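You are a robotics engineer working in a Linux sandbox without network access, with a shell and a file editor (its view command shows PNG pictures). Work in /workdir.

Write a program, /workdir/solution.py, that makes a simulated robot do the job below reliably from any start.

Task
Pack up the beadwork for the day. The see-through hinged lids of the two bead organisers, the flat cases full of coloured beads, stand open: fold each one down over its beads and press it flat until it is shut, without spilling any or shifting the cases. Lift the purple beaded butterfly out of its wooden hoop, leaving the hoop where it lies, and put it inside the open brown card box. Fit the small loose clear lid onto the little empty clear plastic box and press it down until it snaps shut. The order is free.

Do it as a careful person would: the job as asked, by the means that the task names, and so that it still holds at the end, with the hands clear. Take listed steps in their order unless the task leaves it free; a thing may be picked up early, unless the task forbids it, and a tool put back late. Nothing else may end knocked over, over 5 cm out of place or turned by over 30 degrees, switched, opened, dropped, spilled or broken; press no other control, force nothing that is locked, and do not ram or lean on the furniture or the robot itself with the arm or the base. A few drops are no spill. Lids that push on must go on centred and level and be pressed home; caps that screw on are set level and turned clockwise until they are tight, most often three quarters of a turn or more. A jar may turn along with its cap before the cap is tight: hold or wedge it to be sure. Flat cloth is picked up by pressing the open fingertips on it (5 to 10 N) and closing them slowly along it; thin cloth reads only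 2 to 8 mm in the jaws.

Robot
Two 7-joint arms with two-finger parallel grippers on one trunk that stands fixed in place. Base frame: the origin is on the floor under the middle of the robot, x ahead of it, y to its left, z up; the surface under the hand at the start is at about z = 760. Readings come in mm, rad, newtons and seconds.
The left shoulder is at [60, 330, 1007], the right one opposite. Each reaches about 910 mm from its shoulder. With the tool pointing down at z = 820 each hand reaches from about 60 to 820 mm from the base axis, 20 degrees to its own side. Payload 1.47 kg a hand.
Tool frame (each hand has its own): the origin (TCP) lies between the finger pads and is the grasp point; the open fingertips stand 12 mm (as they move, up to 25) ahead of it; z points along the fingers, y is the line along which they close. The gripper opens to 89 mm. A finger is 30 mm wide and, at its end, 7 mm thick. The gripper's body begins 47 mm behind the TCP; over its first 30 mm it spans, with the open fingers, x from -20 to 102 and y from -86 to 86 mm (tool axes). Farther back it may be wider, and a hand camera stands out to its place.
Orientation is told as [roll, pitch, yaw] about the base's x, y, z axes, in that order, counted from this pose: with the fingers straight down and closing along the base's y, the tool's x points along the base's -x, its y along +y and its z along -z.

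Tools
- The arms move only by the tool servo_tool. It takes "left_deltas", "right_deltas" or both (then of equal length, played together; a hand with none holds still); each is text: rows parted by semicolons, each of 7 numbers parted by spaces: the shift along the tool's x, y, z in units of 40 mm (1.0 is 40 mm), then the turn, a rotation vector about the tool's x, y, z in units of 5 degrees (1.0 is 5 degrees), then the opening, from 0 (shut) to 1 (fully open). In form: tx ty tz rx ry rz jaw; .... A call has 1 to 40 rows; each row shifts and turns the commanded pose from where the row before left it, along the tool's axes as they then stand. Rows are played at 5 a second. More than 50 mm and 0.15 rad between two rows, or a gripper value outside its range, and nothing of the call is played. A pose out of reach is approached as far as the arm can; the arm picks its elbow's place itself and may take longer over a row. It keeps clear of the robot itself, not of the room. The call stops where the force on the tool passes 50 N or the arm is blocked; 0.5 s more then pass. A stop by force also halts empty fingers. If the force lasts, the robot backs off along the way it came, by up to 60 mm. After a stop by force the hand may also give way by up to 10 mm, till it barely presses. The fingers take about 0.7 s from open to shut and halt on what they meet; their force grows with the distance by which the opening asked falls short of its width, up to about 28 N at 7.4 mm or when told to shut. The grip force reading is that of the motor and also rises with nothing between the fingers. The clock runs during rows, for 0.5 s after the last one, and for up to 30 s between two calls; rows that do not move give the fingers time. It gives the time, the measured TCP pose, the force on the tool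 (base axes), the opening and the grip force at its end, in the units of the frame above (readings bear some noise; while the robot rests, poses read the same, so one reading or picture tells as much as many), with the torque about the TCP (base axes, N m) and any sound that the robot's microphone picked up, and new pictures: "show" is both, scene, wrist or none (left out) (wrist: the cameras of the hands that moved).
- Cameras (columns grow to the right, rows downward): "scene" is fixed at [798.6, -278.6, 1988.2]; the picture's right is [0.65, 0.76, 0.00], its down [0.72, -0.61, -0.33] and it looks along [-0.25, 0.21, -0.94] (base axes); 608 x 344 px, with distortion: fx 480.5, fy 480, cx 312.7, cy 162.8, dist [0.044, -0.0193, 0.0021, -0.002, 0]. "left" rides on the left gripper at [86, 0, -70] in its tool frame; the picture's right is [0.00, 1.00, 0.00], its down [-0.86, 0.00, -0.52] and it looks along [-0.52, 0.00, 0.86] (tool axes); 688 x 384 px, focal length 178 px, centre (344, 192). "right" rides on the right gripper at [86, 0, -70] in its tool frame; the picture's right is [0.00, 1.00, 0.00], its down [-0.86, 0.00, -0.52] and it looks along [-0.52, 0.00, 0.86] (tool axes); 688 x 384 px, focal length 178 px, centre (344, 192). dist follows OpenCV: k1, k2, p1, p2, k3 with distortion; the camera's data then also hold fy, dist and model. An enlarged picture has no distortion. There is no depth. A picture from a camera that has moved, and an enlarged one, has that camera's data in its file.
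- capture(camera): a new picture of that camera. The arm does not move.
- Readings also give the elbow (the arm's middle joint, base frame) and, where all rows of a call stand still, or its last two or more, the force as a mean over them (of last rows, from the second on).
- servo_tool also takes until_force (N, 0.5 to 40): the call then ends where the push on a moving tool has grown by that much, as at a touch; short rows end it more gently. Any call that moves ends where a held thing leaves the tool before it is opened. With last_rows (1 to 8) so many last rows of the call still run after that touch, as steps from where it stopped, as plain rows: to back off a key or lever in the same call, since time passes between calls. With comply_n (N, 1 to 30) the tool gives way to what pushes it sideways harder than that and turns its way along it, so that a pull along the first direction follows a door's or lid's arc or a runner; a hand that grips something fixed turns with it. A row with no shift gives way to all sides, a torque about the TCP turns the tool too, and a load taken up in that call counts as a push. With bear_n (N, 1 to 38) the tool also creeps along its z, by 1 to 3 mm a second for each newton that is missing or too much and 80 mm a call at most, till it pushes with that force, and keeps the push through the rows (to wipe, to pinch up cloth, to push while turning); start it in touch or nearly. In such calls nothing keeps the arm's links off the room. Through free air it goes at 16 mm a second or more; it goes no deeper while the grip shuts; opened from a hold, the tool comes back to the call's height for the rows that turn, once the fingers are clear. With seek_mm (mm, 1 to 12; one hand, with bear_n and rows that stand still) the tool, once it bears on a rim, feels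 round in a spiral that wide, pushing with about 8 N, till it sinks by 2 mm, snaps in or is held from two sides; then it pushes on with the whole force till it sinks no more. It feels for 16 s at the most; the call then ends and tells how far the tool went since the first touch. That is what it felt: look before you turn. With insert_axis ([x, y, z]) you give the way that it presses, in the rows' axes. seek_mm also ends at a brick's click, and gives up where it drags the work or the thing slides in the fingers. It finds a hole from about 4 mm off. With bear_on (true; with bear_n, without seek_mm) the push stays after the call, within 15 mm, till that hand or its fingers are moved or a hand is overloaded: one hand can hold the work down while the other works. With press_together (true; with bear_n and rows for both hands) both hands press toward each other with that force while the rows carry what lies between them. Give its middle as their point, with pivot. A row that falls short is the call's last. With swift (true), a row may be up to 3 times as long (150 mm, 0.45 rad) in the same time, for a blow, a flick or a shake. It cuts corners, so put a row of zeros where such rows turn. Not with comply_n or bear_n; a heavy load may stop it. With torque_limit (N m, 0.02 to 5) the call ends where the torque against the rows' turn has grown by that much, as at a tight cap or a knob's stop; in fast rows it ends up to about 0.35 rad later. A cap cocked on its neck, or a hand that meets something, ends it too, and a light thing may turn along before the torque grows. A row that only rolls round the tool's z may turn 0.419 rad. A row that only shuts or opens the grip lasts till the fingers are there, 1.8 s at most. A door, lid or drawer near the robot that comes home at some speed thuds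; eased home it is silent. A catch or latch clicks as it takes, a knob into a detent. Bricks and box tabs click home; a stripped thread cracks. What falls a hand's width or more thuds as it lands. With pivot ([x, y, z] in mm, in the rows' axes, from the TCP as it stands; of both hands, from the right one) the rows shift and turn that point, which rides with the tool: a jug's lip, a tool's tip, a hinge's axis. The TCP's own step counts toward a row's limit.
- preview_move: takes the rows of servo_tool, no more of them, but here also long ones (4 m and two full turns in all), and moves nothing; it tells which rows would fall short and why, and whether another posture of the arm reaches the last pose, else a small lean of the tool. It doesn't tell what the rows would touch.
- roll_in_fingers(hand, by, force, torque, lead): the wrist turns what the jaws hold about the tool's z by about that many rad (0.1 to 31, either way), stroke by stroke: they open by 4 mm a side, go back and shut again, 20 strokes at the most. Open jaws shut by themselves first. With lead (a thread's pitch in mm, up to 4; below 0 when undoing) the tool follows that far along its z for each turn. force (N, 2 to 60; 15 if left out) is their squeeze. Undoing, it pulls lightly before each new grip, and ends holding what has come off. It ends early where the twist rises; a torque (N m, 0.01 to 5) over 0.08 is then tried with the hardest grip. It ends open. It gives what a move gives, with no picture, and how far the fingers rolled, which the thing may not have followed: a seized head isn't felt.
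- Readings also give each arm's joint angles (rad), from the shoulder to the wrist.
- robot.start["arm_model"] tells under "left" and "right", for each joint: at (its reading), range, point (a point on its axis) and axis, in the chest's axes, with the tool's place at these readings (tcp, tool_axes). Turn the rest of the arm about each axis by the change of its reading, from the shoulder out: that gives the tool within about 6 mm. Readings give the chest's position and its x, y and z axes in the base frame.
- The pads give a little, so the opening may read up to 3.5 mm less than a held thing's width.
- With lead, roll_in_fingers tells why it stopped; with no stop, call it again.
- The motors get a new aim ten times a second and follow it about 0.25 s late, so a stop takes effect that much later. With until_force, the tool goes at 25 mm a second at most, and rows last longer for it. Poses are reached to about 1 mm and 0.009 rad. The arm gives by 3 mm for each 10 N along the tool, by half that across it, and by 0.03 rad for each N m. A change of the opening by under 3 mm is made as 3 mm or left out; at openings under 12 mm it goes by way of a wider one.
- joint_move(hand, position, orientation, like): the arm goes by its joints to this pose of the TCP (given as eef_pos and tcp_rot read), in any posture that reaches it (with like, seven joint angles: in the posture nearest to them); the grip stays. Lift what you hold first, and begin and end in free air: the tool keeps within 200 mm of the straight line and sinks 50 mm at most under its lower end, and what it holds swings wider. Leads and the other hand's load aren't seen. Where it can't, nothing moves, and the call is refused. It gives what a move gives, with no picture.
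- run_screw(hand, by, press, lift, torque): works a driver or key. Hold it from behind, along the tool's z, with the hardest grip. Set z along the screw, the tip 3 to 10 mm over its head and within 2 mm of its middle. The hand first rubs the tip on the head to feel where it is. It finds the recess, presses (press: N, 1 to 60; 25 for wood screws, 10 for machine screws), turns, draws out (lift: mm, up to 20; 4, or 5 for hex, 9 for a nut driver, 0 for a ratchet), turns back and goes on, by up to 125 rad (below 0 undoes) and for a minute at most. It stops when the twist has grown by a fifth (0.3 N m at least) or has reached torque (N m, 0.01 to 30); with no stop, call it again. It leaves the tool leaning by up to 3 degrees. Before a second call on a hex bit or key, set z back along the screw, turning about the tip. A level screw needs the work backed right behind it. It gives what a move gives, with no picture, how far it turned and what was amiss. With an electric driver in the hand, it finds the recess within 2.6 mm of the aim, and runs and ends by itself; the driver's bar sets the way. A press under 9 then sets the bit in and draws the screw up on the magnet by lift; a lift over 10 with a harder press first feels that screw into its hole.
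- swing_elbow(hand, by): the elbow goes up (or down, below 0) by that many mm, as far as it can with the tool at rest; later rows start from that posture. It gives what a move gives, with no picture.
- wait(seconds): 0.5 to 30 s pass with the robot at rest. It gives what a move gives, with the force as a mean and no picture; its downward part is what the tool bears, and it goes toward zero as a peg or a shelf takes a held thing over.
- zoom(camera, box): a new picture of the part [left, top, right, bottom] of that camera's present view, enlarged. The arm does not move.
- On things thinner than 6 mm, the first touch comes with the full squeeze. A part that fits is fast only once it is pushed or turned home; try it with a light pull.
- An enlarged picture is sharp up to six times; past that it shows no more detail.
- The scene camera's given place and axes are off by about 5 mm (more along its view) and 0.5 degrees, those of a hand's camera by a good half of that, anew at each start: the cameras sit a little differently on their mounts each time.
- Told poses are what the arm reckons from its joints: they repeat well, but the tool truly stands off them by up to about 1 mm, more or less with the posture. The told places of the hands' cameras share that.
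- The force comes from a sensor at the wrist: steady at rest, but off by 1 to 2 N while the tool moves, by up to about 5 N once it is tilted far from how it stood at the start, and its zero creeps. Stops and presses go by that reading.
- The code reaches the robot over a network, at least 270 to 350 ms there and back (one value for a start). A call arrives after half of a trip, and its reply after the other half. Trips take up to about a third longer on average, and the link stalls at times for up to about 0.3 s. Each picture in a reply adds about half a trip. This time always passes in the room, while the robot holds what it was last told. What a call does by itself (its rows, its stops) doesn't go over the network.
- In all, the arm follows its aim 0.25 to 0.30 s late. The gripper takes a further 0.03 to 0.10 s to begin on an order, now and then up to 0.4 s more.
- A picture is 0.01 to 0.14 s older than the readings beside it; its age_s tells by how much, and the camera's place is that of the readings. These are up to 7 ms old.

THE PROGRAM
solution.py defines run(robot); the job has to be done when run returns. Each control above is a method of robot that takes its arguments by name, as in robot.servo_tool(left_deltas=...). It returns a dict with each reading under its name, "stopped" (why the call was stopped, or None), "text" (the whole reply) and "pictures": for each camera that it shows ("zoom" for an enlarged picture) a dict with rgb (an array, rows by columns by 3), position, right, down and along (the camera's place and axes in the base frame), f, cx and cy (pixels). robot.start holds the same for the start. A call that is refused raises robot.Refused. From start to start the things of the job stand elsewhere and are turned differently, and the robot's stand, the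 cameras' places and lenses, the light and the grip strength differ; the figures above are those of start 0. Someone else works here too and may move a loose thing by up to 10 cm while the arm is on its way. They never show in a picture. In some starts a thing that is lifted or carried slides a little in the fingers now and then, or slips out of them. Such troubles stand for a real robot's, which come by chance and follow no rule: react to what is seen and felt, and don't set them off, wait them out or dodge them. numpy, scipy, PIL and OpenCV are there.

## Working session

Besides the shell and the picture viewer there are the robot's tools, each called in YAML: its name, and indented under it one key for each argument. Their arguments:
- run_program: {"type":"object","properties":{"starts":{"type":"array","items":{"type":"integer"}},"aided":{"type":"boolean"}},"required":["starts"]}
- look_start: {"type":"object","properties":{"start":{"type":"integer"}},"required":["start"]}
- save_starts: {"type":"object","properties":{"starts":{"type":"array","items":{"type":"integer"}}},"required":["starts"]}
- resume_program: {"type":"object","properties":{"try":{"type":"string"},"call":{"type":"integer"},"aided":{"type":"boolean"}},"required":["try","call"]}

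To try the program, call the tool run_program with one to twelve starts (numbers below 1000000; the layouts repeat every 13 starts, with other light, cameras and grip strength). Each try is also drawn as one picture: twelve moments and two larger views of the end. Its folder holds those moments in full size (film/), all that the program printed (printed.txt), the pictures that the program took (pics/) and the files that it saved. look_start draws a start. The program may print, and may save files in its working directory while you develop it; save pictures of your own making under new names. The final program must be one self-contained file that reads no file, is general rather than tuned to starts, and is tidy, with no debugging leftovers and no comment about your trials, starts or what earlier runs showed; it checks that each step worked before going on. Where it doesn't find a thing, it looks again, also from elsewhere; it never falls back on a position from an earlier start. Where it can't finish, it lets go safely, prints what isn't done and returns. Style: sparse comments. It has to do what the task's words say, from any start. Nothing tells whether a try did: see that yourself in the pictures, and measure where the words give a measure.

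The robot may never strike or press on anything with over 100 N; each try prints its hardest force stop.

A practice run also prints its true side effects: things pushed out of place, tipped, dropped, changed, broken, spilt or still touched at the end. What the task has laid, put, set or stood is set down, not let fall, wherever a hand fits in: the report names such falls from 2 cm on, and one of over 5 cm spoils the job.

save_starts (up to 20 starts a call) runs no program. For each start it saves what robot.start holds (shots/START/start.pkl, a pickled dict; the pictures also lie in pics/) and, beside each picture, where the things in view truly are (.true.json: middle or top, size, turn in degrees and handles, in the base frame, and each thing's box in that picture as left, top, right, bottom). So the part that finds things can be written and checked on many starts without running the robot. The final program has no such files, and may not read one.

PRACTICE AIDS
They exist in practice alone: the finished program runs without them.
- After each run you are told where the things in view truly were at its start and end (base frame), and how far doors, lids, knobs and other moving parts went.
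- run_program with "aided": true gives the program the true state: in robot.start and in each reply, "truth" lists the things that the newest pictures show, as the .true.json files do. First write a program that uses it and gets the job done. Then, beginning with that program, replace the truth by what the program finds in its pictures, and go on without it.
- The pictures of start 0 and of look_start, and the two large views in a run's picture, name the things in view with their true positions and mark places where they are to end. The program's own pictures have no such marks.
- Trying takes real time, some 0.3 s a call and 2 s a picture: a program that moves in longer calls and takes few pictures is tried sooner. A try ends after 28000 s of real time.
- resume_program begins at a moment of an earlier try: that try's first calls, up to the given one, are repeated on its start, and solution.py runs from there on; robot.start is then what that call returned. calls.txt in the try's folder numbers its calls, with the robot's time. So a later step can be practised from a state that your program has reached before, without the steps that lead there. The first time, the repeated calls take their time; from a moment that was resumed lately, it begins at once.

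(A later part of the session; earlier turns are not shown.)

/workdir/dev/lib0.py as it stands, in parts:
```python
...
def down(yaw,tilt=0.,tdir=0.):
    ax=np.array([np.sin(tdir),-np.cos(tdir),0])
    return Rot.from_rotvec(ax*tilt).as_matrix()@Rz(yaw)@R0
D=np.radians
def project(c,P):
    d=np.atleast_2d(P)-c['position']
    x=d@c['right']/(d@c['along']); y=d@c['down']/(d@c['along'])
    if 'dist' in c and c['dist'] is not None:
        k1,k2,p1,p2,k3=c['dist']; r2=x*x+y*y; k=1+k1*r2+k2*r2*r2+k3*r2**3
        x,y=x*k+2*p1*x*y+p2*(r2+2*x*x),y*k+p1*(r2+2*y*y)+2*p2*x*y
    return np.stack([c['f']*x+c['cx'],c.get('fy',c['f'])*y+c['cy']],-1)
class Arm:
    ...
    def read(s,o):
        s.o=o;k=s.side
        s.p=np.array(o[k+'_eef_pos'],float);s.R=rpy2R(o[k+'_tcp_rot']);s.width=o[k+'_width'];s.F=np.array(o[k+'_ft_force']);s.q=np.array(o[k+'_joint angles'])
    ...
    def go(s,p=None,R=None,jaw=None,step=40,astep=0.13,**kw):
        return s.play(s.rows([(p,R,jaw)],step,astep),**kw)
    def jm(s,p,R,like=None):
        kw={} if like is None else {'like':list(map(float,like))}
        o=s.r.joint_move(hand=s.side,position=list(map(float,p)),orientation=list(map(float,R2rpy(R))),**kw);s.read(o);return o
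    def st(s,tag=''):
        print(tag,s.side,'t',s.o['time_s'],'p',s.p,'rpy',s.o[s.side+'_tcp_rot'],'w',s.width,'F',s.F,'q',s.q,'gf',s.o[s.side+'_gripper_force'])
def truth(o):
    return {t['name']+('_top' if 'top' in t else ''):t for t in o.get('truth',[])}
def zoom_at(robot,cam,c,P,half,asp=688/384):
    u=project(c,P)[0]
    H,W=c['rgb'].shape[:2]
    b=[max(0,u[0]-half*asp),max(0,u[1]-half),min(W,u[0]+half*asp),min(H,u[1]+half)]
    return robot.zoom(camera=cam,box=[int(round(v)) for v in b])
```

```bash
cd /workdir; ls runs runs/002_start2 runs/002_start2/pics; cat runs/002_start2/calls.txt | cut -c1-200; cut -c1-700 runs/002_start2/printed.txt | grep -v "^truth"
```

```text
runs:
002_start2

runs/002_start2:
calls.txt
film
film.png
pics
printed.txt
solution.py

runs/002_start2/pics:
000_left.json
000_left.png
000_right.json
000_right.png
000_scene.json
000_scene.png
001_zoom.json
001_zoom.png
002_zoom.json
002_zoom.png
003_zoom.json
003_zoom.png
004_zoom.json
004_zoom.png
005_zoom.json
005_zoom.png
006_zoom.json
006_zoom.png
011_left.json
011_left.png
012_left.json
012_left.png
012_scene.json
012_scene.png
013_zoom.json
013_zoom.png
1 0.2 s zoom
2 0.6 s zoom
3 1.1 s zoom
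4 1.5 s zoom
5 1.9 s zoom
6 2.3 s zoom
7 3.5 s servo_tool
8 7.0 s joint_move
9 8.7 s servo_tool
10 11.4 s servo_tool
11 13.0 s servo_tool
12 13.6 s zoom
13 16.2 s servo_tool
14 16.5 s preview_move
dict_keys(['stopped', 'text', 'time_s', 'left_eef_pos', 'left_tcp_rot', 'left_ft_force', 'left_moment', 'left_width', 'left_gripper_force', 'left_joint angles', 'left_elbow', 'right_eef_pos', 'right_tcp_rot', 'right_ft_force', 'right_moment', 'right_width', 'right_gripper_force', 'right_joint angles', 'right_elbow', 'chest position', 'chest axes', 'truth', 'pictures', 'arm_model'])
{'position': array([ 614.6, -136.6, 1762.5]), 'right': array([0.9393, 0.343 , 0.    ]), 'down': array([ 0.3312, -0.9072, -0.2595]), 'along': array([-0.089 ,  0.2438, -0.9657]), 'f': 2347.4, 'cx': -225.9, 'cy': -130.1, 'age_s': 0.069, 'rgb': (346, 608, 3)}
{'position': array([ 614.6, -136.6, 1762.5]), 'right': array([0.9393, 0.343 , 0.    ]), 'down': array([ 0.3312, -0.9072, -0.2595]), 'along': array([-0.089 ,  0.2438, -0.9657]), 'f': 1487.8, 'cx': 51.5, 'cy': 203.1, 'age_s': 0.099, 'rgb': (346, 608, 3)}
{'position': array([ 614.6, -136.6, 1762.5]), 'right': array([0.9393, 0.343 , 0.    ]), 'down': array([ 0.3312, -0.9072, -0.2595]), 'along': array([-0.089 ,  0.2438, -0.9657]), 'f': 1363.2, 'cx': 137.7, 'cy': -76.1, 'age_s': 0.074, 'rgb': (346, 608, 3)}
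{'position': array([ 614.6, -136.6, 1762.5]), 'right': array([0.9393, 0.343 , 0.    ]), 'down': array([ 0.3312, -0.9072, -0.2595]), 'along': array([-0.089 ,  0.2438, -0.9657]), 'f': 4135.2, 'cx': 990.5, 'cy': -557.8, 'age_s': 0.104, 'rgb': (346, 608, 3)}
{'position': array([ 614.6, -136.6, 1762.5]), 'right': array([0.9393, 0.343 , 0.    ]), 'down': array([ 0.3312, -0.9072, -0.2595]), 'along': array([-0.089 ,  0.2438, -0.9657]), 'f': 4110.7, 'cx': 1471.7, 'cy': -695.0, 'age_s': 0.069, 'rgb': (346, 608, 3)}
{'position': array([ 614.6, -136.6, 1762.5]), 'right': array([0.9393, 0.343 , 0.    ]), 'down': array([ 0.3312, -0.9072, -0.2595]), 'along': array([-0.089 ,  0.2438, -0.9657]), 'f': 1819.3, 'cx': 432.5, 'cy': 531.3, 'age_s': 0.099, 'rgb': (346, 608, 3)}
3.79 times; it has an f, cx and cy of its own
 left t 0.0 p [ 414.4  206.5 1088.4] rpy [0.0, 0.0, 0.0] w 88.7 F [0. 0. 0.] q [ 1.382 -0.548 -0.778  2.023 -0.375  1.531 -2.443] gf 0.1
 right t 0.0 p [ 375.2 -111.2 1065.4] rpy [0.0, 0.0, 0.0] w 88.7 F [0. 0. 0.] q [ 0.942 -0.339 -0.281  2.086 -0.094  1.384 -2.449] gf 0.1
time_s: 3.5
left_eef_pos: [414.3, 206.9, 1058.2]
left_tcp_rot: [0.0, 0.0, 0.0]
left_ft_force: [0.3, -0.1, 0.2]
left_moment: [0.03, 0.05, 0.0]
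left_width: 88.7
left_gripper_force: 0.1
left_joint angles: [1.368, -0.56, -0.794, 2.114, -0.391, 1.452, -2.436]
left_elbow: [71.9, 459.0, 1275.0]
right_eef_pos: [375.3, -111.2, 1065.4]
right_tcp_rot: [0.0, 0.0, 0.0]
right_ft_force: [0.0, 0.0, 0.0]
right_moment: [0.0, 0.0, 0.0]
right_width: 88.7
right_gripper_force: 0.1
right_joint angles: [0.942, -0.34, -0.281, 2.086, -0.094, 1.384, -2.447]
right_elbow: [42.1, -379.1, 1300.0]
left joints allow a turn about the tool's z of: [1.396, -5.934]
chest position: [-0.0, -0.1, 1007.0]
chest axes: [[1.0, 0.0, 0.0], [0.0, 1.0, 0.0], [0.0, 0.0, 1.0]]
dict_keys(['stopped', 'text', 'time_s', 'left_eef_pos', 'left_tcp_rot', 'left_ft_force', 'left_moment', 'left_width', 'left_gripper_force', 'left_joint angles', 'left_elbow', 'right_eef_pos', 'right_tcp_rot', 'right_ft_force', 'right_moment', 'right_width', 'right_gripper_force', 'right_joint angles', 'right_elbow', "left joints allow a turn about the tool's z of", 'chest position', 'chest axes', 'truth', 'pictures'])
jm left t 7.0 p [ 449.7  250.1 1000.2] rpy [0.0, 0.002, 2.843] w 88.7 F [ 0.5 -0.3  0.2] q [-0.44  -0.318  0.574  2.215  0.183  1.201 -0.255] gf 0.1
time_s: 7.0
left_eef_pos: [449.7, 250.1, 1000.2]
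left_tcp_rot: [0.0, 0.002, 2.843]
left_ft_force: [0.5, -0.3, 0.2]
left_moment: [0.04, 0.08, 0.0]
left_width: 88.7
left_gripper_force: 0.1
left_joint angles: [-0.44, -0.318, 0.574, 2.215, 0.183, 1.201, -0.255]
left_elbow: [26.9, 283.0, 1298.8]
right_eef_pos: [375.2, -111.2, 1065.4]
right_tcp_rot: [0.0, 0.0, 0.0]
right_ft_force: [0.1, 0.0, 0.1]
right_moment: [-0.01, 0.02, 0.0]
right_width: 88.7
right_gripper_force: 0.1
right_joint angles: [0.942, -0.339, -0.281, 2.086, -0.094, 1.384, -2.447]
right_elbow: [42.1, -379.1, 1300.0]
chest position: [-0.0, -0.1, 1007.0]
chest axes: [[1.0, 0.0, 0.0], [0.0, 1.0, 0.0], [0.0, 0.0, 1.0]]
 left t 8.7 p [600.3 199.1 999.7] rpy [0.002, 0.346, 2.841] w 88.7 F [0.6 0.1 0. ] q [-4.190e-01  4.200e-02  6.560e-01  2.025e+00 -2.000e-03  7.400e-01
 -6.600e-02] gf 0.0
 left t 11.4 p [740.5  82.3 930.4] rpy [-0.007, 0.614, 3.138] w 88.7 F [0.1 0.1 0. ] q [ 0.126  0.599  0.319  1.557 -0.785  0.541  0.927] gf 0.1
 left t 13.0 p [760.   64.2 851.7] rpy [0.0, 0.611, 3.14] w 88.7 F [ 0.7 -0.1  0.9] q [ 0.187  0.801  0.262  1.436 -0.89   0.475  1.033] gf 0.2
 left t 16.2 p [739.6  79.1 997.2] rpy [0.009, 0.609, -3.138] w 88.7 F [0.5 0.  0.1] q [ 0.089  0.534  0.396  1.484 -0.681  0.672  0.815] gf 0.0
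{'stopped': None, 'text': 'left hand would fall short: row 1 (row 1: the arm is stretched; short by 91.0 mm and 0.0 rad; no clear posture reaches the last pose from here)', 'left hand would fall short': 'row 1 (row 1: the arm is stretched; short by 91.0 mm and 0.0 rad; no clear posture reaches the last pose from here)', 'truth': [{'name': 'cut bead organiser lid', 'centre': [659.0, -63.0, 831.0], 'handles': [[658.0, -57.0, 883.0]], 'moves': 'turns', 'axis': [0.73, -0.69, 0.0], 'pivot': [663.0, -59.0, 781.0], 'now': 91.0, 'shut_open': [0.0, 180.0]}, {'name': 'seed bead organiser lid', 'centre': [626.0, 239.0, 846.0], 'handles': [[597.0, 201.0, 913.0]], 'moves': 'turns', 'axis': [-0.68, -0.73,
```

```bash
cd /workdir; cat > dev/tile.py <<'E'
import sys,cv2,numpy as np
out=sys.argv[1];cols=int(sys.argv[2]);sc=float(sys.argv[3]);fs=sys.argv[4:]
ims=[cv2.imread(f) for f in fs]
H=max(i.shape[0] for i in ims);W=max(i.shape[1] for i in ims)
rows=(len(ims)+cols-1)//cols
M=np.zeros((rows*H,cols*W,3),np.uint8)
for k,i in enumerate(ims):
    i=i.copy();cv2.putText(i,fs[k].split('/')[-1][:-4],(3,14),0,.5,(0,255,255),1)
    M[k//cols*H:k//cols*H+i.shape[0],k%cols*W:k%cols*W+i.shape[1]]=i
cv2.imwrite(out,cv2.resize(M,None,fx=sc,fy=sc,interpolation=cv2.INTER_AREA if sc<1 else cv2.INTER_CUBIC))
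E
python3 dev/tile.py dev/t.png 2 1.1 runs/002_start2/pics/00[1-6]_zoom.png runs/002_start2/pics/012_left.png runs/002_start2/pics/013_zoom.png
```

```text
(no output)
```

View /workdir/dev/t.png

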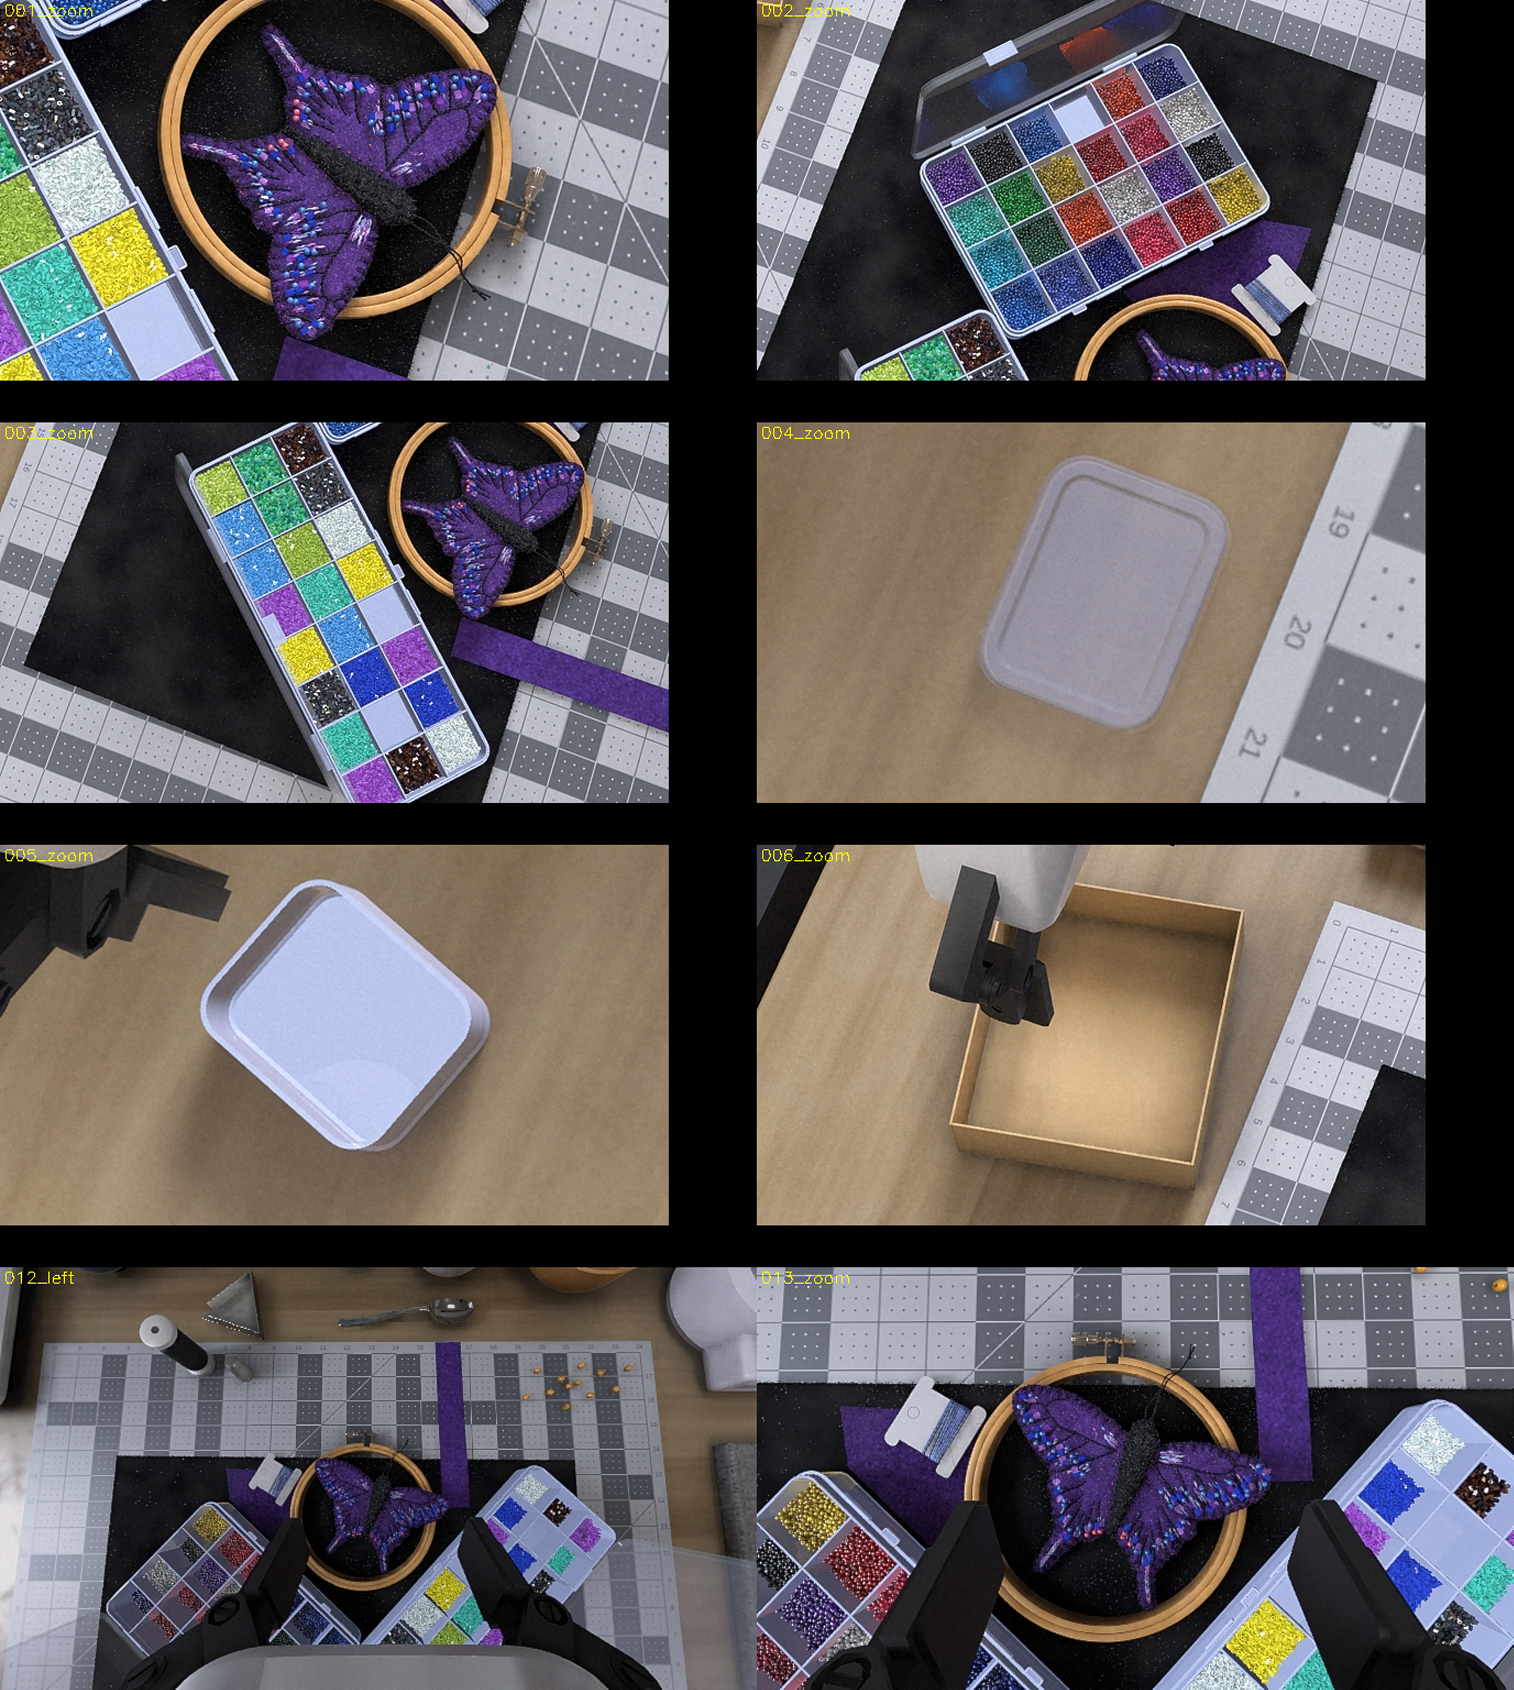

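```bash
cd /workdir; cat > dev/e2.py <<'E'
def camR_pose(P,yaw,dist,tilt=0.,tdir=0.):
    R=down(yaw,tilt,tdir)
    al=R@np.array([-0.516,0,0.857])
    return np.array(P)-al*dist-R@np.array([86,0,-70.]),R
def run(robot):
    s=robot.start
    L=Arm(robot,'left');A=Arm(robot,'right')
    A.jm([400,-300,950],down(np.pi));A.st()
    for j in [1,0.75,0.6,0.45,0.25,0.0]:
        A.go([400,-300,795],down(np.pi),j);A.go(None,None,j)
        o=A.go([400,-300,760],step=2,until_force=3)
        o=robot.wait(seconds=0.5);A.read(o);A.st('touch %.2f'%j)
        A.go([400,-300,795])
    A.go([400,-300,900],jaw=1)
    for P,yaw in [([430,-110,763],np.pi),([336,-181,769],np.pi-D(19))]:
        p,R=camR_pose(P,yaw,150)
        A.go(p+[0,0,50],R);o=A.go(p,R,show='wrist');A.st()
        zoom_at(robot,'right',o['pictures']['right'],P,40)
        A.go(p+[0,0,50],R)
    for P,yaw in [([430,-110,763],np.pi)]:
        p,R=camR_pose(P,yaw,150,D(-35),0)
        p[2]+=10
        A.go(p+[0,0,50],R);o=A.go(p,R,show='wrist');A.st()
        zoom_at(robot,'right',o['pictures']['right'],P,35)
        A.go(p+[0,0,50],R)
    A.go([400,-300,1000],down(np.pi))
    L.jm([450,250,1050],down(np.pi-0.3))
    L.go([700,100,1050],down(np.pi,D(25),0))
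    for p,R in [([760,65,930],down(np.pi,D(35),0)),([770,65,830],down(np.pi-D(20),D(35),-D(20))),([720,85,810],down(np.pi-D(20),D(45),-D(20)))][:2]:
        o=L.go(p,R,show='wrist');L.st()
        zoom_at(robot,'left',o['pictures']['left'],[785,65,777],60)
    L.go([740,80,1000])
E
cat dev/lib0.py dev/e2.py > solution.py
```

```text
(no output)
```

run_program:
  starts: [2]

```text
start 2: the program ran to its end; ended at 80 s after 52 calls; force stops 0; side effects: none; picture: runs/003_start2/film.png
truly, at the start (base frame, mm): cut bead organiser lid middle [659.0, -63.0, 831.0], turned to 91.0 degrees (shut 0.0, open 180.0); seed bead organiser lid middle [626.0, 239.0, 846.0], turned to 91.0 degrees (shut 0.0, open 180.0); beaded felt butterfly middle [778.0, 65.0, 777.0], turned -90.0 degrees; brown gift box top [377.0, 292.0, 761.0], turned -80.0 degrees; small findings box middle [336.0, -181.0, 769.0], turned -19.0 degrees; small findings box lid middle [430.0, -110.0, 763.0], turned -90.0 degrees; brown gift box middle [377.0, 292.0, 777.0], turned -80.0 degrees; tailor's chalk middle [562.0, -244.0, 763.0], turned -55.0 degrees; seed bead organiser middle [679.0, 190.0, 775.0], turned 47.0 degrees; black felt sheet middle [674.0, 102.0, 764.0], turned -90.0 degrees; cut bead organiser middle [698.0, -22.0, 775.0], turned 137.0 degrees
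truly, at the end (base frame, mm): cut bead organiser lid middle [659.0, -63.0, 831.0], turned to 91.0 degrees (shut 0.0, open 180.0); seed bead organiser lid middle [626.0, 239.0, 846.0], turned to 91.0 degrees (shut 0.0, open 180.0); beaded felt butterfly middle [778.0, 65.0, 777.0], turned -90.0 degrees; brown gift box top [377.0, 292.0, 761.0], turned -80.0 degrees; small findings box middle [336.0, -181.0, 769.0], turned -19.0 degrees; embroidery hoop inner ring middle [771.0, 82.0, 769.0], turned -93.0 degrees; embroidery hoop outer ring middle [778.0, 81.0, 769.0], turned -93.0 degrees; grid mat middle [708.0, 100.0, 761.0], turned -90.0 degrees; black felt sheet middle [674.0, 102.0, 764.0], turned -90.0 degrees; cut bead organiser middle [698.0, -22.0, 775.0], turned 137.0 degrees; embroidery hoop thumbscrew middle [848.0, 88.0, 769.0], turned to -0.0 degrees (shut 0.0, open 1440.0); purple felt offcut middle [766.0, 175.0, 765.0], turned -90.0 degrees; blue floss bobbin middle [805.0, 168.0, 767.0], turned -30.0 degrees; seed bead organiser middle [679.0, 190.0, 775.0], turned 47.0 degrees; purple felt strip middle [862.0, -7.0, 764.0], its own corners [[777.0, 5.0, 765.0], [777.0, -21.0, 765.0], [947.0, -18.0, 764.0], [947.0, 8.0, 764.0]], 100% lying open; tailor's chalk middle [562.0, -244.0, 763.0], turned -55.0 degrees
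truly, parts that move: cut bead organiser lid turns from 0 (shut) to 180 (open) degrees: 91 at the start, 91 to 91 on the way, 91 at the end; seed bead organiser lid turns from 0 (shut) to 180 (open) degrees: 91 at the start, 91 to 91 on the way, 91 at the end; iron heat dial turns from 0 (shut) to 270 (open) degrees: 0 at the start, 0 to 0 on the way, 0 at the end; embroidery hoop thumbscrew turns from 0 (shut) to 1440 (open) degrees: -0 at the start, -0 to -0 on the way, -0 at the end
772.2] rpy [0.0, 0.002, -3.14] w 88.7 F [0.1 0.1 0.3] q [-1.468 -0.391  1.676  2.662  0.771  0.574 -0.471] gf 0.0
STOP stopped in row 10 (right hand): the force on the tool changed by as much as was asked; the commanded pose now lies on the row's line, as far along as the tool got
touch 0.75 right t 18.7 p [ 400.5 -299.3  779.5] rpy [-0.002, 0.0, 3.137] w 66.6 F [0.  0.4 0.6] q [-1.403 -0.384  1.6    2.665  0.737  0.593 -0.438] gf 0.1
STOP stopped in row 8 (right hand): the force on the tool changed by as much as was asked; the commanded pose now lies on the row's line, as far along as the tool got
touch 0.60 right t 25.7 p [ 399.8 -299.8  782.6] rpy [0.002, -0.007, -3.138] w 52.7 F [-0.1  0.1  0.5] q [-1.382 -0.382  1.573  2.662  0.709  0.609 -0.429] gf 0.1
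STOP stopped in row 8 (right hand): the force on the tool changed by as much as was asked; the commanded pose now lies on the row's line, as far along as the tool got
touch 0.45 right t 33.0 p [ 400.3 -300.1  784.2] rpy [-0.002, 0.0, -3.138] w 40.1 F [0.  0.  0.2] q [-1.361 -0.372  1.55   2.669  0.703  0.599 -0.426] gf 0.4
STOP stopped in row 7 (right hand): the force on the tool changed by as much as was asked; the commanded pose now lies on the row's line, as far along as the tool got
touch 0.25 right t 39.6 p [ 400.4 -299.6  785.6] rpy [0.0, 0.002, 3.136] w 22.1 F [0.  0.  0.1] q [-1.349 -0.37   1.539  2.669  0.695  0.6   -0.41 ] gf 0.0
STOP stopped in row 7 (right hand): the force on the tool changed by as much as was asked; the commanded pose now lies on the row's line, as far along as the tool got
touch 0.00 right t 46.9 p [ 399.8 -300.2  784.4] rpy [-0.009, -0.002, -3.138] w 0.0 F [ 0.1 -0.1  0. ] q [-1.358 -0.353  1.538  2.67   0.682  0.593 -0.417] gf 19.5
 right t 52.6 p [ 420.7 -111.2  821.1] rpy [-0.003, -0.003, 3.141] w 88.7 F [-0.1 -0.3 -0.1] q [-1.19  -0.625  1.702  2.347  0.841  0.902 -0.065] gf 0.0
 right t 57.1 p [ 327.9 -178.9  827.6] rpy [0.005, -0.005, 2.808] w 88.7 F [ 0.1 -0.1  0.1] q [-0.674 -0.792  1.253  2.717  0.937  0.995  0.15 ] gf 0.0
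 right t 62.3 p [ 456.7 -110.6  825.5] rpy [0.007, -0.611, 3.131] w 88.7 F [-0.3  0.2 -0.9] q [-2.026 -0.841  2.173  1.632  0.723  1.7   -0.056] gf 0.0
 left t 74.6 p [760.   66.2 930.6] rpy [-0.005, 0.613, 3.136] w 88.7 F [ 0.3  0.  -0.1] q [-0.056  0.77   0.656  1.391 -1.051  0.724  1.011] gf 0.1
 left t 77.4 p [769.5  63.4 829.5] rpy [0.003, 0.611, 2.802] w 88.7 F [ 0.9 -0.3 -0.1] q [-0.157  0.99   0.691  1.401 -1.141  0.454  0.702] gf 0.0
```

```bash
cd /workdir; ls runs/003_start2/pics | grep png | tr '\n' ' '; python3 dev/tile.py dev/t.png 2 1.1 $(ls runs/003_start2/pics/*.png | grep -v 000_ | grep -e zoom -e right | head -8)
```

```text
000_left.png 000_right.png 000_scene.png 042_right.png 043_zoom.png 046_right.png 048_zoom.png 051_right.png 053_zoom.png 059_left.png 060_zoom.png 062_left.png 063_zoom.png 
```

View /workdir/dev/t.png

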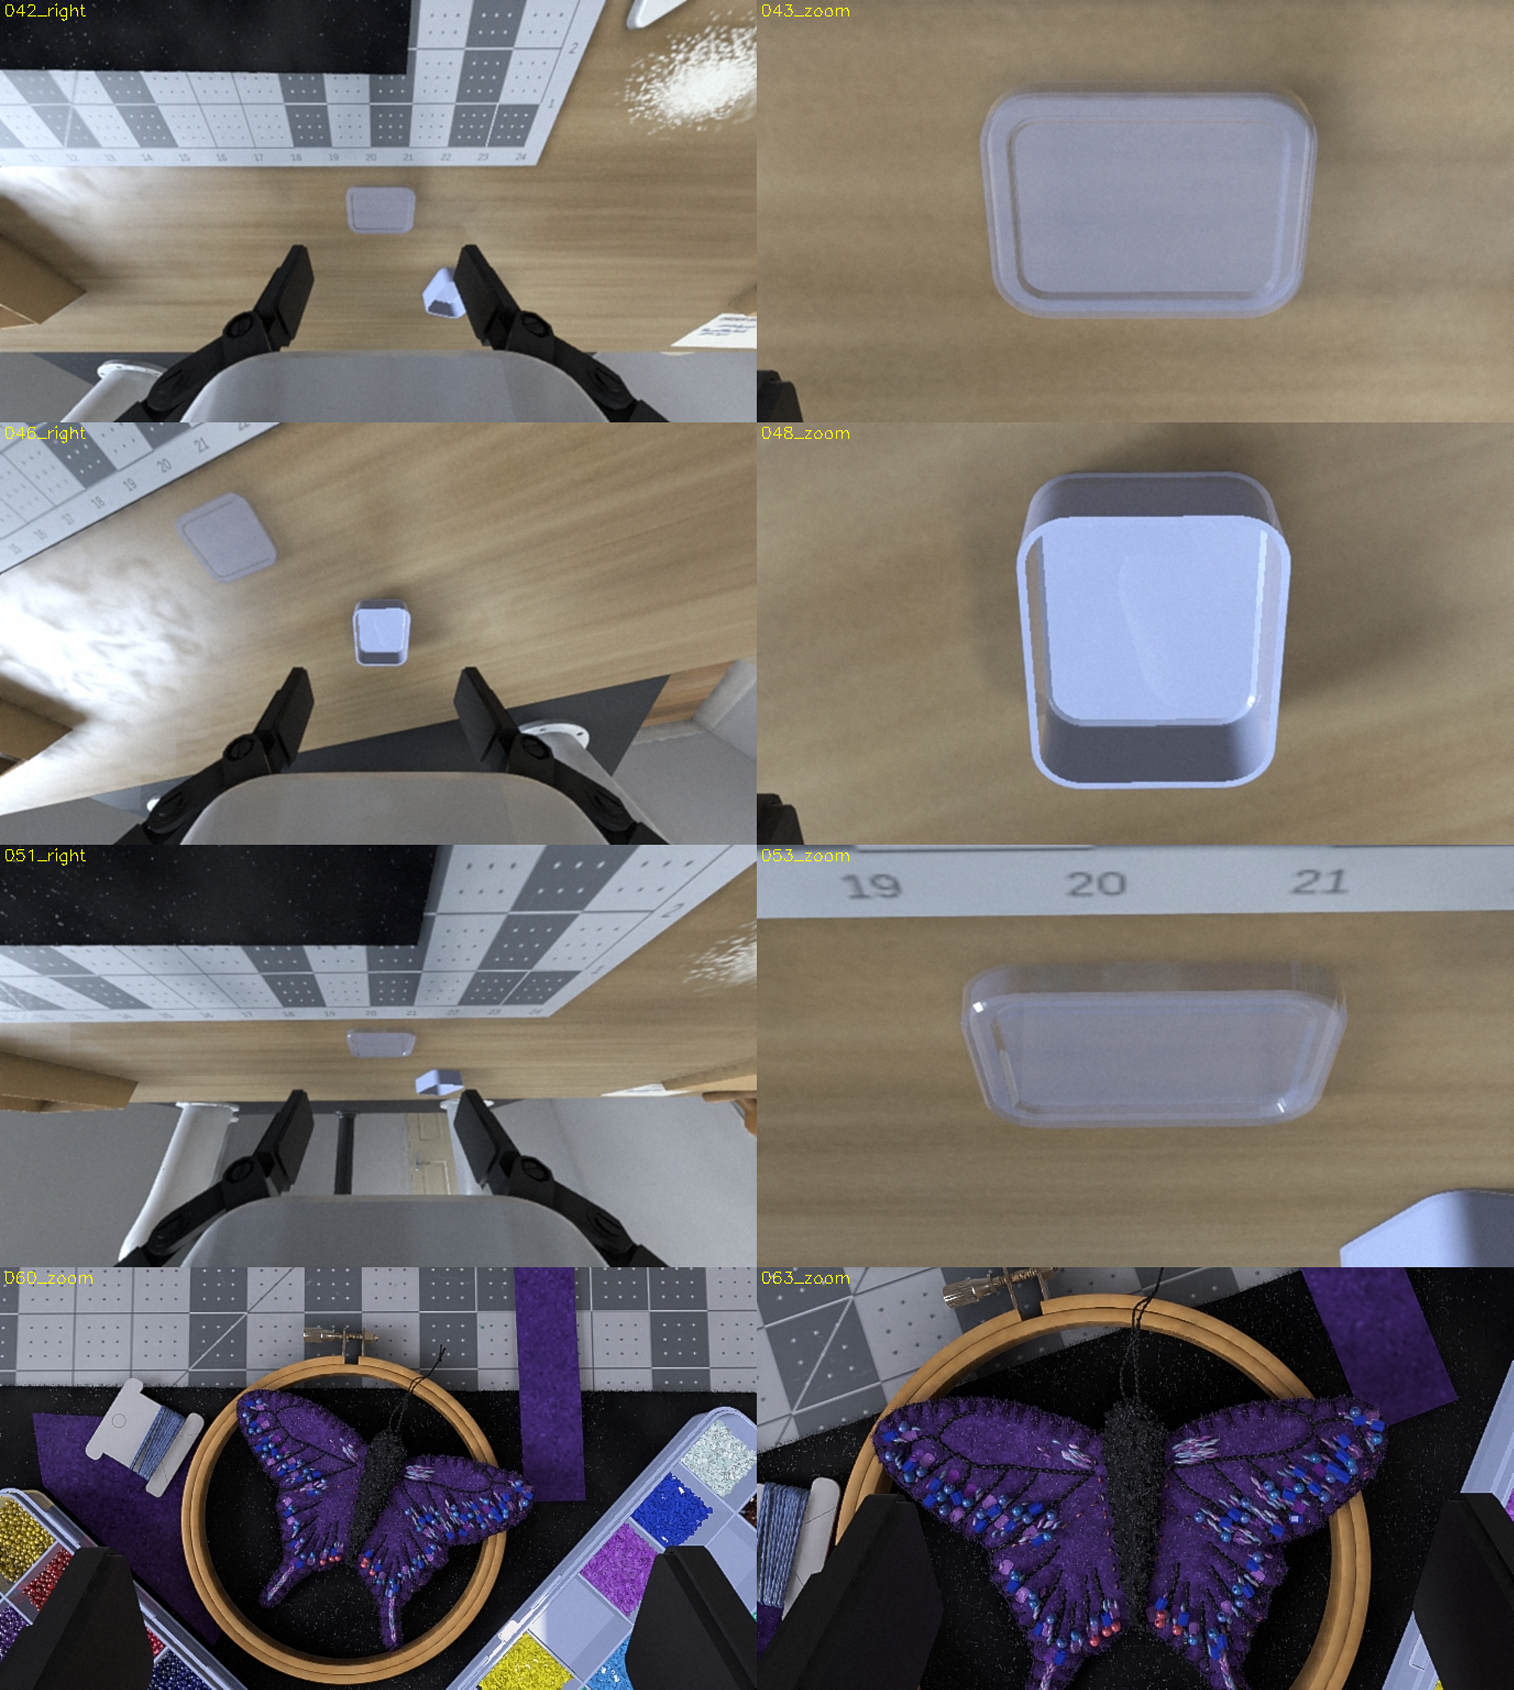

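```bash
cd /workdir; cat > dev/util.py <<'E'
import json,cv2,numpy as np,sys
sys.path.insert(0,'/workdir/dev')
def load(f):
    c=json.load(open(f[:-4]+'.json'))
    c={k:(np.array(v,float) if isinstance(v,list) else v) for k,v in c.items()}
    c['rgb']=cv2.imread(f)[...,::-1].copy();return c
E
cat > dev/st.py <<'E'
from util import *
from lib0 import *
cs=[load(f) for f in ['runs/003_start2/pics/060_zoom.png','runs/003_start2/pics/063_zoom.png','runs/002_start2/pics/013_zoom.png']]
res=0.25
xs=np.arange(850,700,-res);ys=np.arange(150,-10,-res)
X,Y=np.meshgrid(xs,ys,indexing='ij')
def warp(c,z):
    u=project(c,np.stack([X,Y,X*0+z],-1).reshape(-1,3)).reshape(X.shape+(2,)).astype(np.float32)-0.5
    return cv2.remap(c['rgb'],u[...,0],u[...,1],cv2.INTER_LINEAR)
sift=cv2.SIFT_create(contrastThreshold=0.01)
def ray(c,u): 
    d=c['along']+c['right']*(u[0]-c['cx'])/c['f']+c['down']*(u[1]-c['cy'])/c['f'];return d/np.linalg.norm(d)
for c in cs: print(c['position'])
cs.append(load('runs/002_start2/pics/001_zoom.png'))
W=[warp(c,778) for c in cs]
cv2.imwrite('dev/t.png',np.vstack([np.hstack(W[:2]),np.hstack(W[2:])])[...,::-1])
def tri(a,b):
    ka,da=sift.detectAndCompute(cv2.cvtColor(W[a],7),None);kb,db=sift.detectAndCompute(cv2.cvtColor(W[b],7),None)
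    out=[]
    for m,n in cv2.BFMatcher().knnMatch(da,db,k=2):
        if m.distance<0.75*n.distance:
            pa=ka[m.queryIdx].pt;pb=kb[m.trainIdx].pt
            A=np.array([850-pa[1]*res,150-pa[0]*res,778]);B=np.array([850-pb[1]*res,150-pb[0]*res,778])
            out.append((A,B))
    pts=[]
    for A,B in out:
        oa,ob=cs[a]['position'],cs[b]['position'];da_=A-oa;db_=B-ob
        t=np.linalg.lstsq(np.stack([da_,-db_],1),ob-oa,rcond=None)[0]
        P,Q=oa+t[0]*da_,ob+t[1]*db_
        if np.linalg.norm(P-Q)<3: pts.append((P+Q)/2)
    return np.array(pts)
P=tri(1,2) if len(sys.argv)<2 else tri(int(sys.argv[1]),int(sys.argv[2]))
im=cv2.resize(W[2],None,fx=2,fy=2)[...,::-1].copy()
seen=[]
for p in P:
    if any(np.linalg.norm(p[:2]-q[:2])<4 for q in seen): continue
    seen.append(p)
    cv2.putText(im,'%.0f'%(p[2]-700),(int((150-p[1])/res*2)-8,int((850-p[0])/res*2)+5),0,.5,(0,255,0),1)
cv2.imwrite('dev/t2.png',im)
E
python3 dev/st.py 0 1
```

```text
[ 791.5   65.9 1037.1]
[799.   53.8 936.1]
[791.7  64.3 956. ]
```

View /workdir/dev/t2.png

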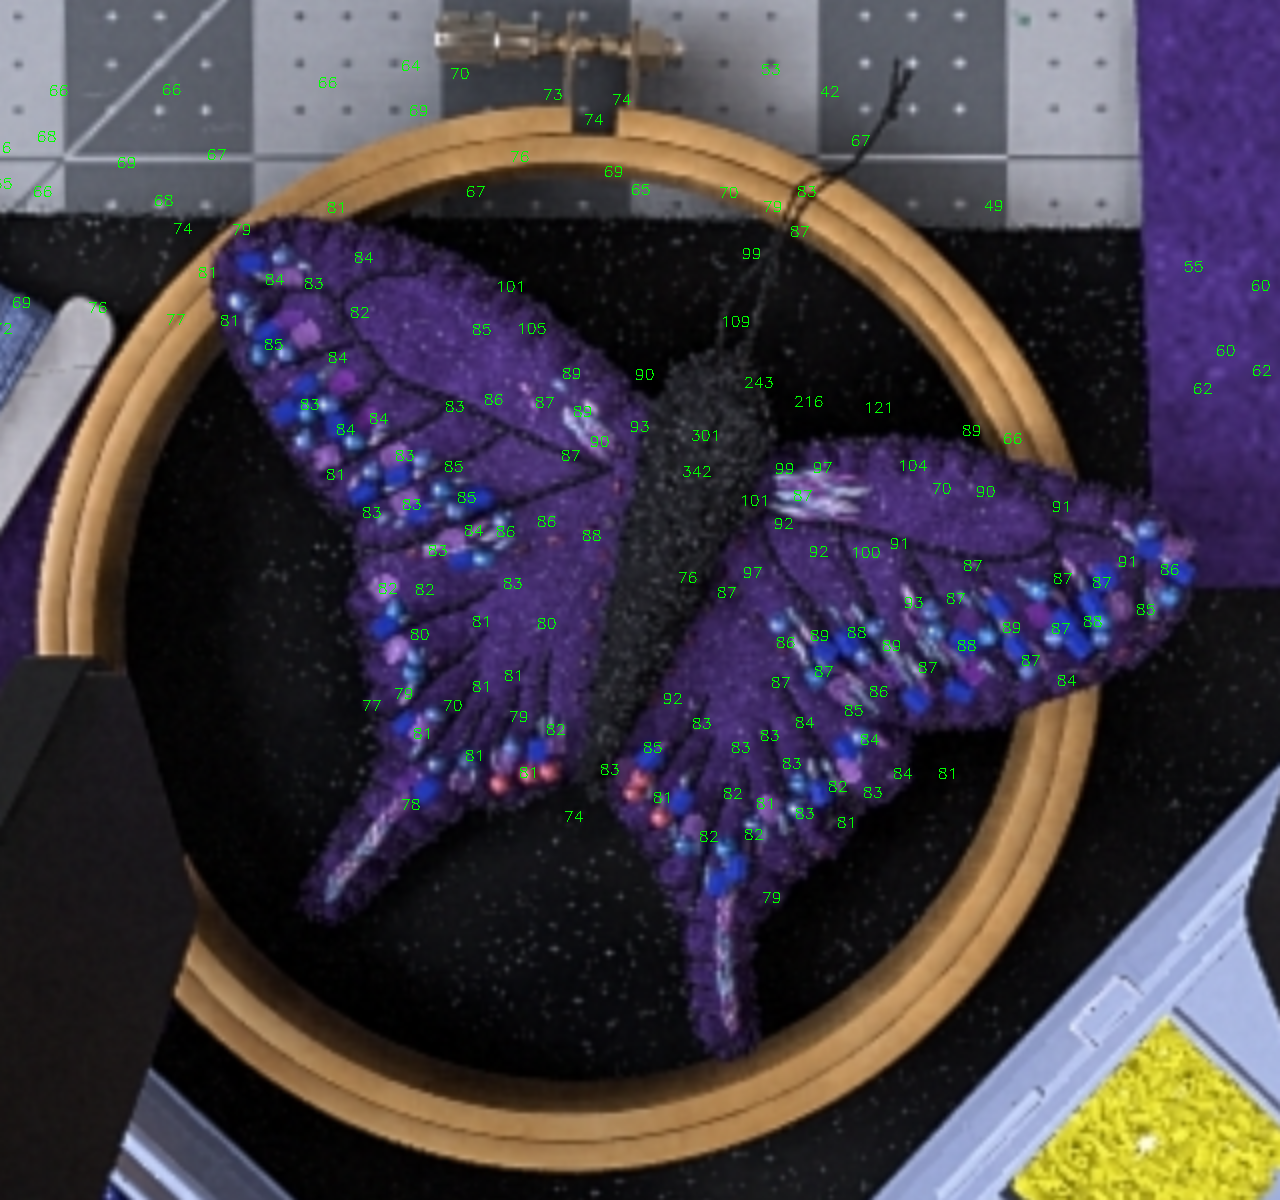

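```bash
cd /workdir; cat > dev/e3.py <<'E'
Z=np.array([0,0,1.])
def lidpose(H,d,a,r,h,R):
    u=np.cos(a)*d+np.sin(a)*Z;n=-np.sin(a)*d+np.cos(a)*Z
    s=15*abs(n@R[:,0])+7*abs(n@R[:,1])
    return H+r*u+(h+s)*n-25*R[:,2]
def ang(o):
    return {k[:4]:t['now'] for k,t in truth(o).items() if 'organiser lid' in k}
def extra(o):
    return [l for l in o['text'].split('\n') if not l.startswith(('left_','right_','chest','time_s','truth'))]
def run(robot):
    s=robot.start;T=truth(s)
    L=Arm(robot,'left');A=Arm(robot,'right')
    for arm,name,W in [(A,'cut',100),(L,'seed',130)]:
        t=T[name+' bead organiser lid'];H=np.array(t['pivot']);ax=np.array(t['axis']);ax/=np.linalg.norm(ax)
        d=np.cross(Z,ax);az=np.arctan2(d[1],d[0]);print(name,d)
        R=down(np.pi+az,D(25),az)
        r=W-30
        p=lidpose(H,d,D(91),r,30,R)
        sg=1 if arm is L else -1
        arm.jm([450,250*sg,1050],down(np.pi+az));arm.st()
        arm.go(p+[0,0,100],R,0.0);arm.st()
        o=arm.go(p,R,show='both');arm.st()
        for a in [91,80,70,55,40,25,12]:
            o=arm.go(lidpose(H,d,D(a),r,8,R),R,step=6,show='scene' if a in(55,12) else 'none');arm.st('a=%d'%a);print(ang(o),extra(o))
        for f in [3,5,5,5,5]:
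            o=arm.go(arm.p+[0,0,-25],R,step=2,until_force=f);arm.st('f=%d'%f);print(ang(o),extra(o))
            o=robot.wait(seconds=0.5);arm.read(o);arm.st()
            if abs(arm.F[2])>15: break
        o=arm.go(arm.p+[0,0,60],R,show='both');print(ang(o),extra(o))
        zoom_at(robot,arm.side,o['pictures'][arm.side],H+d*W*.7,90)
        arm.go([450,250*sg,1050],down(np.pi+az))
    print({k:(t['centre'],t.get('yaw'),t.get('size'),t.get('handles')) for k,t in truth(o).items() if 'organiser' in k})
E
cat dev/lib0.py dev/e3.py > solution.py
```

```text
(no output)
```

run_program:
  starts: [2]
  aided: true

```text
start 2: the program ran to its end; ended at 78 s after 46 calls; force stops 0; side effects: none; picture: runs/004_start2/film.png
truly, at the start (base frame, mm): cut bead organiser lid middle [659.0, -63.0, 831.0], turned to 91.0 degrees (shut 0.0, open 180.0); seed bead organiser lid middle [626.0, 239.0, 846.0], turned to 91.0 degrees (shut 0.0, open 180.0); beaded felt butterfly middle [778.0, 65.0, 777.0], turned -90.0 degrees; brown gift box top [377.0, 292.0, 761.0], turned -80.0 degrees; small findings box middle [336.0, -181.0, 769.0], turned -19.0 degrees; small findings box lid middle [430.0, -110.0, 763.0], turned -90.0 degrees; brown gift box middle [377.0, 292.0, 777.0], turned -80.0 degrees; tailor's chalk middle [562.0, -244.0, 763.0], turned -55.0 degrees; seed bead organiser middle [679.0, 190.0, 775.0], turned 47.0 degrees; black felt sheet middle [674.0, 102.0, 764.0], turned -90.0 degrees; cut bead organiser middle [698.0, -22.0, 775.0], turned 137.0 degrees
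truly, at the end (base frame, mm): cut bead organiser lid middle [697.0, -23.0, 787.0], turned to 1.3 degrees (shut 0.0, open 180.0); seed bead organiser lid middle [678.0, 190.0, 787.0], turned to 0.9 degrees (shut 0.0, open 180.0); beaded felt butterfly middle [778.0, 65.0, 777.0], turned -90.0 degrees; brown gift box top [377.0, 292.0, 761.0], turned -80.0 degrees; small findings box middle [336.0, -181.0, 769.0], turned -19.0 degrees; brown gift box middle [377.0, 292.0, 777.0], turned -80.0 degrees; tailor's chalk middle [562.0, -244.0, 763.0], turned -55.0 degrees; small findings box lid middle [430.0, -110.0, 763.0], turned -90.0 degrees; seed bead organiser middle [679.0, 190.0, 775.0], turned 47.0 degrees; black felt sheet middle [674.0, 102.0, 764.0], turned -90.0 degrees; linen square middle [715.0, -404.0, 773.0], its own corners [[609.0, -304.0, 773.0], [611.0, -498.0, 773.0], [808.0, -498.0, 776.0], [806.0, -303.0, 773.0]], 100% lying open; wool pressing mat middle [710.0, -400.0, 766.0], turned -90.0 degrees; grid mat middle [708.0, 100.0, 761.0], turned -90.0 degrees; coral floss skein middle [495.0, 562.0, 767.0], turned -92.0 degrees; teal floss skein middle [519.0, 560.0, 767.0], turned -89.0 degrees; yellow floss skein middle [543.0, 558.0, 767.0], turned -90.0 degrees
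truly, parts that move: cut bead organiser lid turns from 0 (shut) to 180 (open) degrees: 91 at the start, 1.3 to 91 on the way, 1.3 at the end; seed bead organiser lid turns from 0 (shut) to 180 (open) degrees: 91 at the start, 0.9 to 91 on the way, 0.9 at the end; embroidery hoop thumbscrew turns from 0 (shut) to 1440 (open) degrees: -0 at the start, -0 to -0 on the way, 0 at the end
 the commanded pose now lies on the row's line, as far along as the tool got
f=5 left t 66.4 p [692.1 176.9 816.4] rpy [-0.004, 0.433, 2.395] w 0.0 F [0.5 0.2 0.3] q [-0.014  0.6    0.244  1.826  0.257  0.374 -0.806] gf 17.9
{'cut ': 1.3, 'seed': 0.9} ["left joints allow a turn about the tool's z of: [3.142, -4.363]", "stopped in row 4 (left hand): the force on the tool changed by as much as was asked; the commanded pose now lies on the row's line, as far along as the tool got"]
 left t 67.6 p [692.1 176.9 816.4] rpy [-0.004, 0.433, 2.395] w 0.0 F [0.6 0.4 0.4] q [-0.014  0.6    0.244  1.826  0.257  0.374 -0.806] gf 18.0
STOP stopped in row 4 (left hand): the force on the tool changed by as much as was asked; the commanded pose now lies on the row's line, as far along as the tool got
f=5 left t 69.2 p [692.1 176.9 816.4] rpy [-0.004, 0.433, 2.395] w 0.0 F [0.6 0.3 0.3] q [-0.014  0.6    0.244  1.826  0.257  0.374 -0.806] gf 17.9
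{'cut ': 1.3, 'seed': 0.9} ["left joints allow a turn about the tool's z of: [3.142, -4.363]", "stopped in row 4 (left hand): the force on the tool changed by as much as was asked; the commanded pose now lies on the row's line, as far along as the tool got"]
 left t 70.5 p [692.1 176.9 816.4] rpy [-0.004, 0.433, 2.395] w 0.0 F [0.3 0.3 0.4] q [-0.014  0.6    0.244  1.826  0.257  0.374 -0.806] gf 17.4
STOP stopped in row 4 (left hand): the force on the tool changed by as much as was asked; the commanded pose now lies on the row's line, as far along as the tool got
f=5 left t 72.0 p [692.2 176.9 816.4] rpy [-0.004, 0.433, 2.395] w 0.0 F [0.7 0.1 0.3] q [-0.014  0.6    0.246  1.826  0.257  0.374 -0.805] gf 18.6
{'cut ': 1.3, 'seed': 0.9} ["left joints allow a turn about the tool's z of: [2.967, -4.363]", "stopped in row 4 (left hand): the force on the tool changed by as much as was asked; the commanded pose now lies on the row's line, as far along as the tool got"]
 left t 73.2 p [692.2 176.9 816.4] rpy [-0.004, 0.433, 2.395] w 0.0 F [0.4 0.3 0.4] q [-0.014  0.6    0.246  1.826  0.257  0.374 -0.805] gf 18.6
{'cut ': 1.3, 'seed': 0.9} ["left joints allow a turn about the tool's z of: [2.967, -4.189]"]
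{'cut bead organiser lid': ([697.0, -23.0, 787.0], None, None, [[729.0, 18.0, 784.0]]), 'seed bead organiser lid': ([678.0, 190.0, 787.0], None, None, [[695.0, 111.0, 783.0]]), 'seed bead organiser': ([679.0, 190.0, 775.0], 47.0, [187.0, 128.0, 21.0], None), 'cut bead organiser': ([698.0, -22.0, 775.0], 137.0, [246.0, 98.0, 21.0], None)}
```

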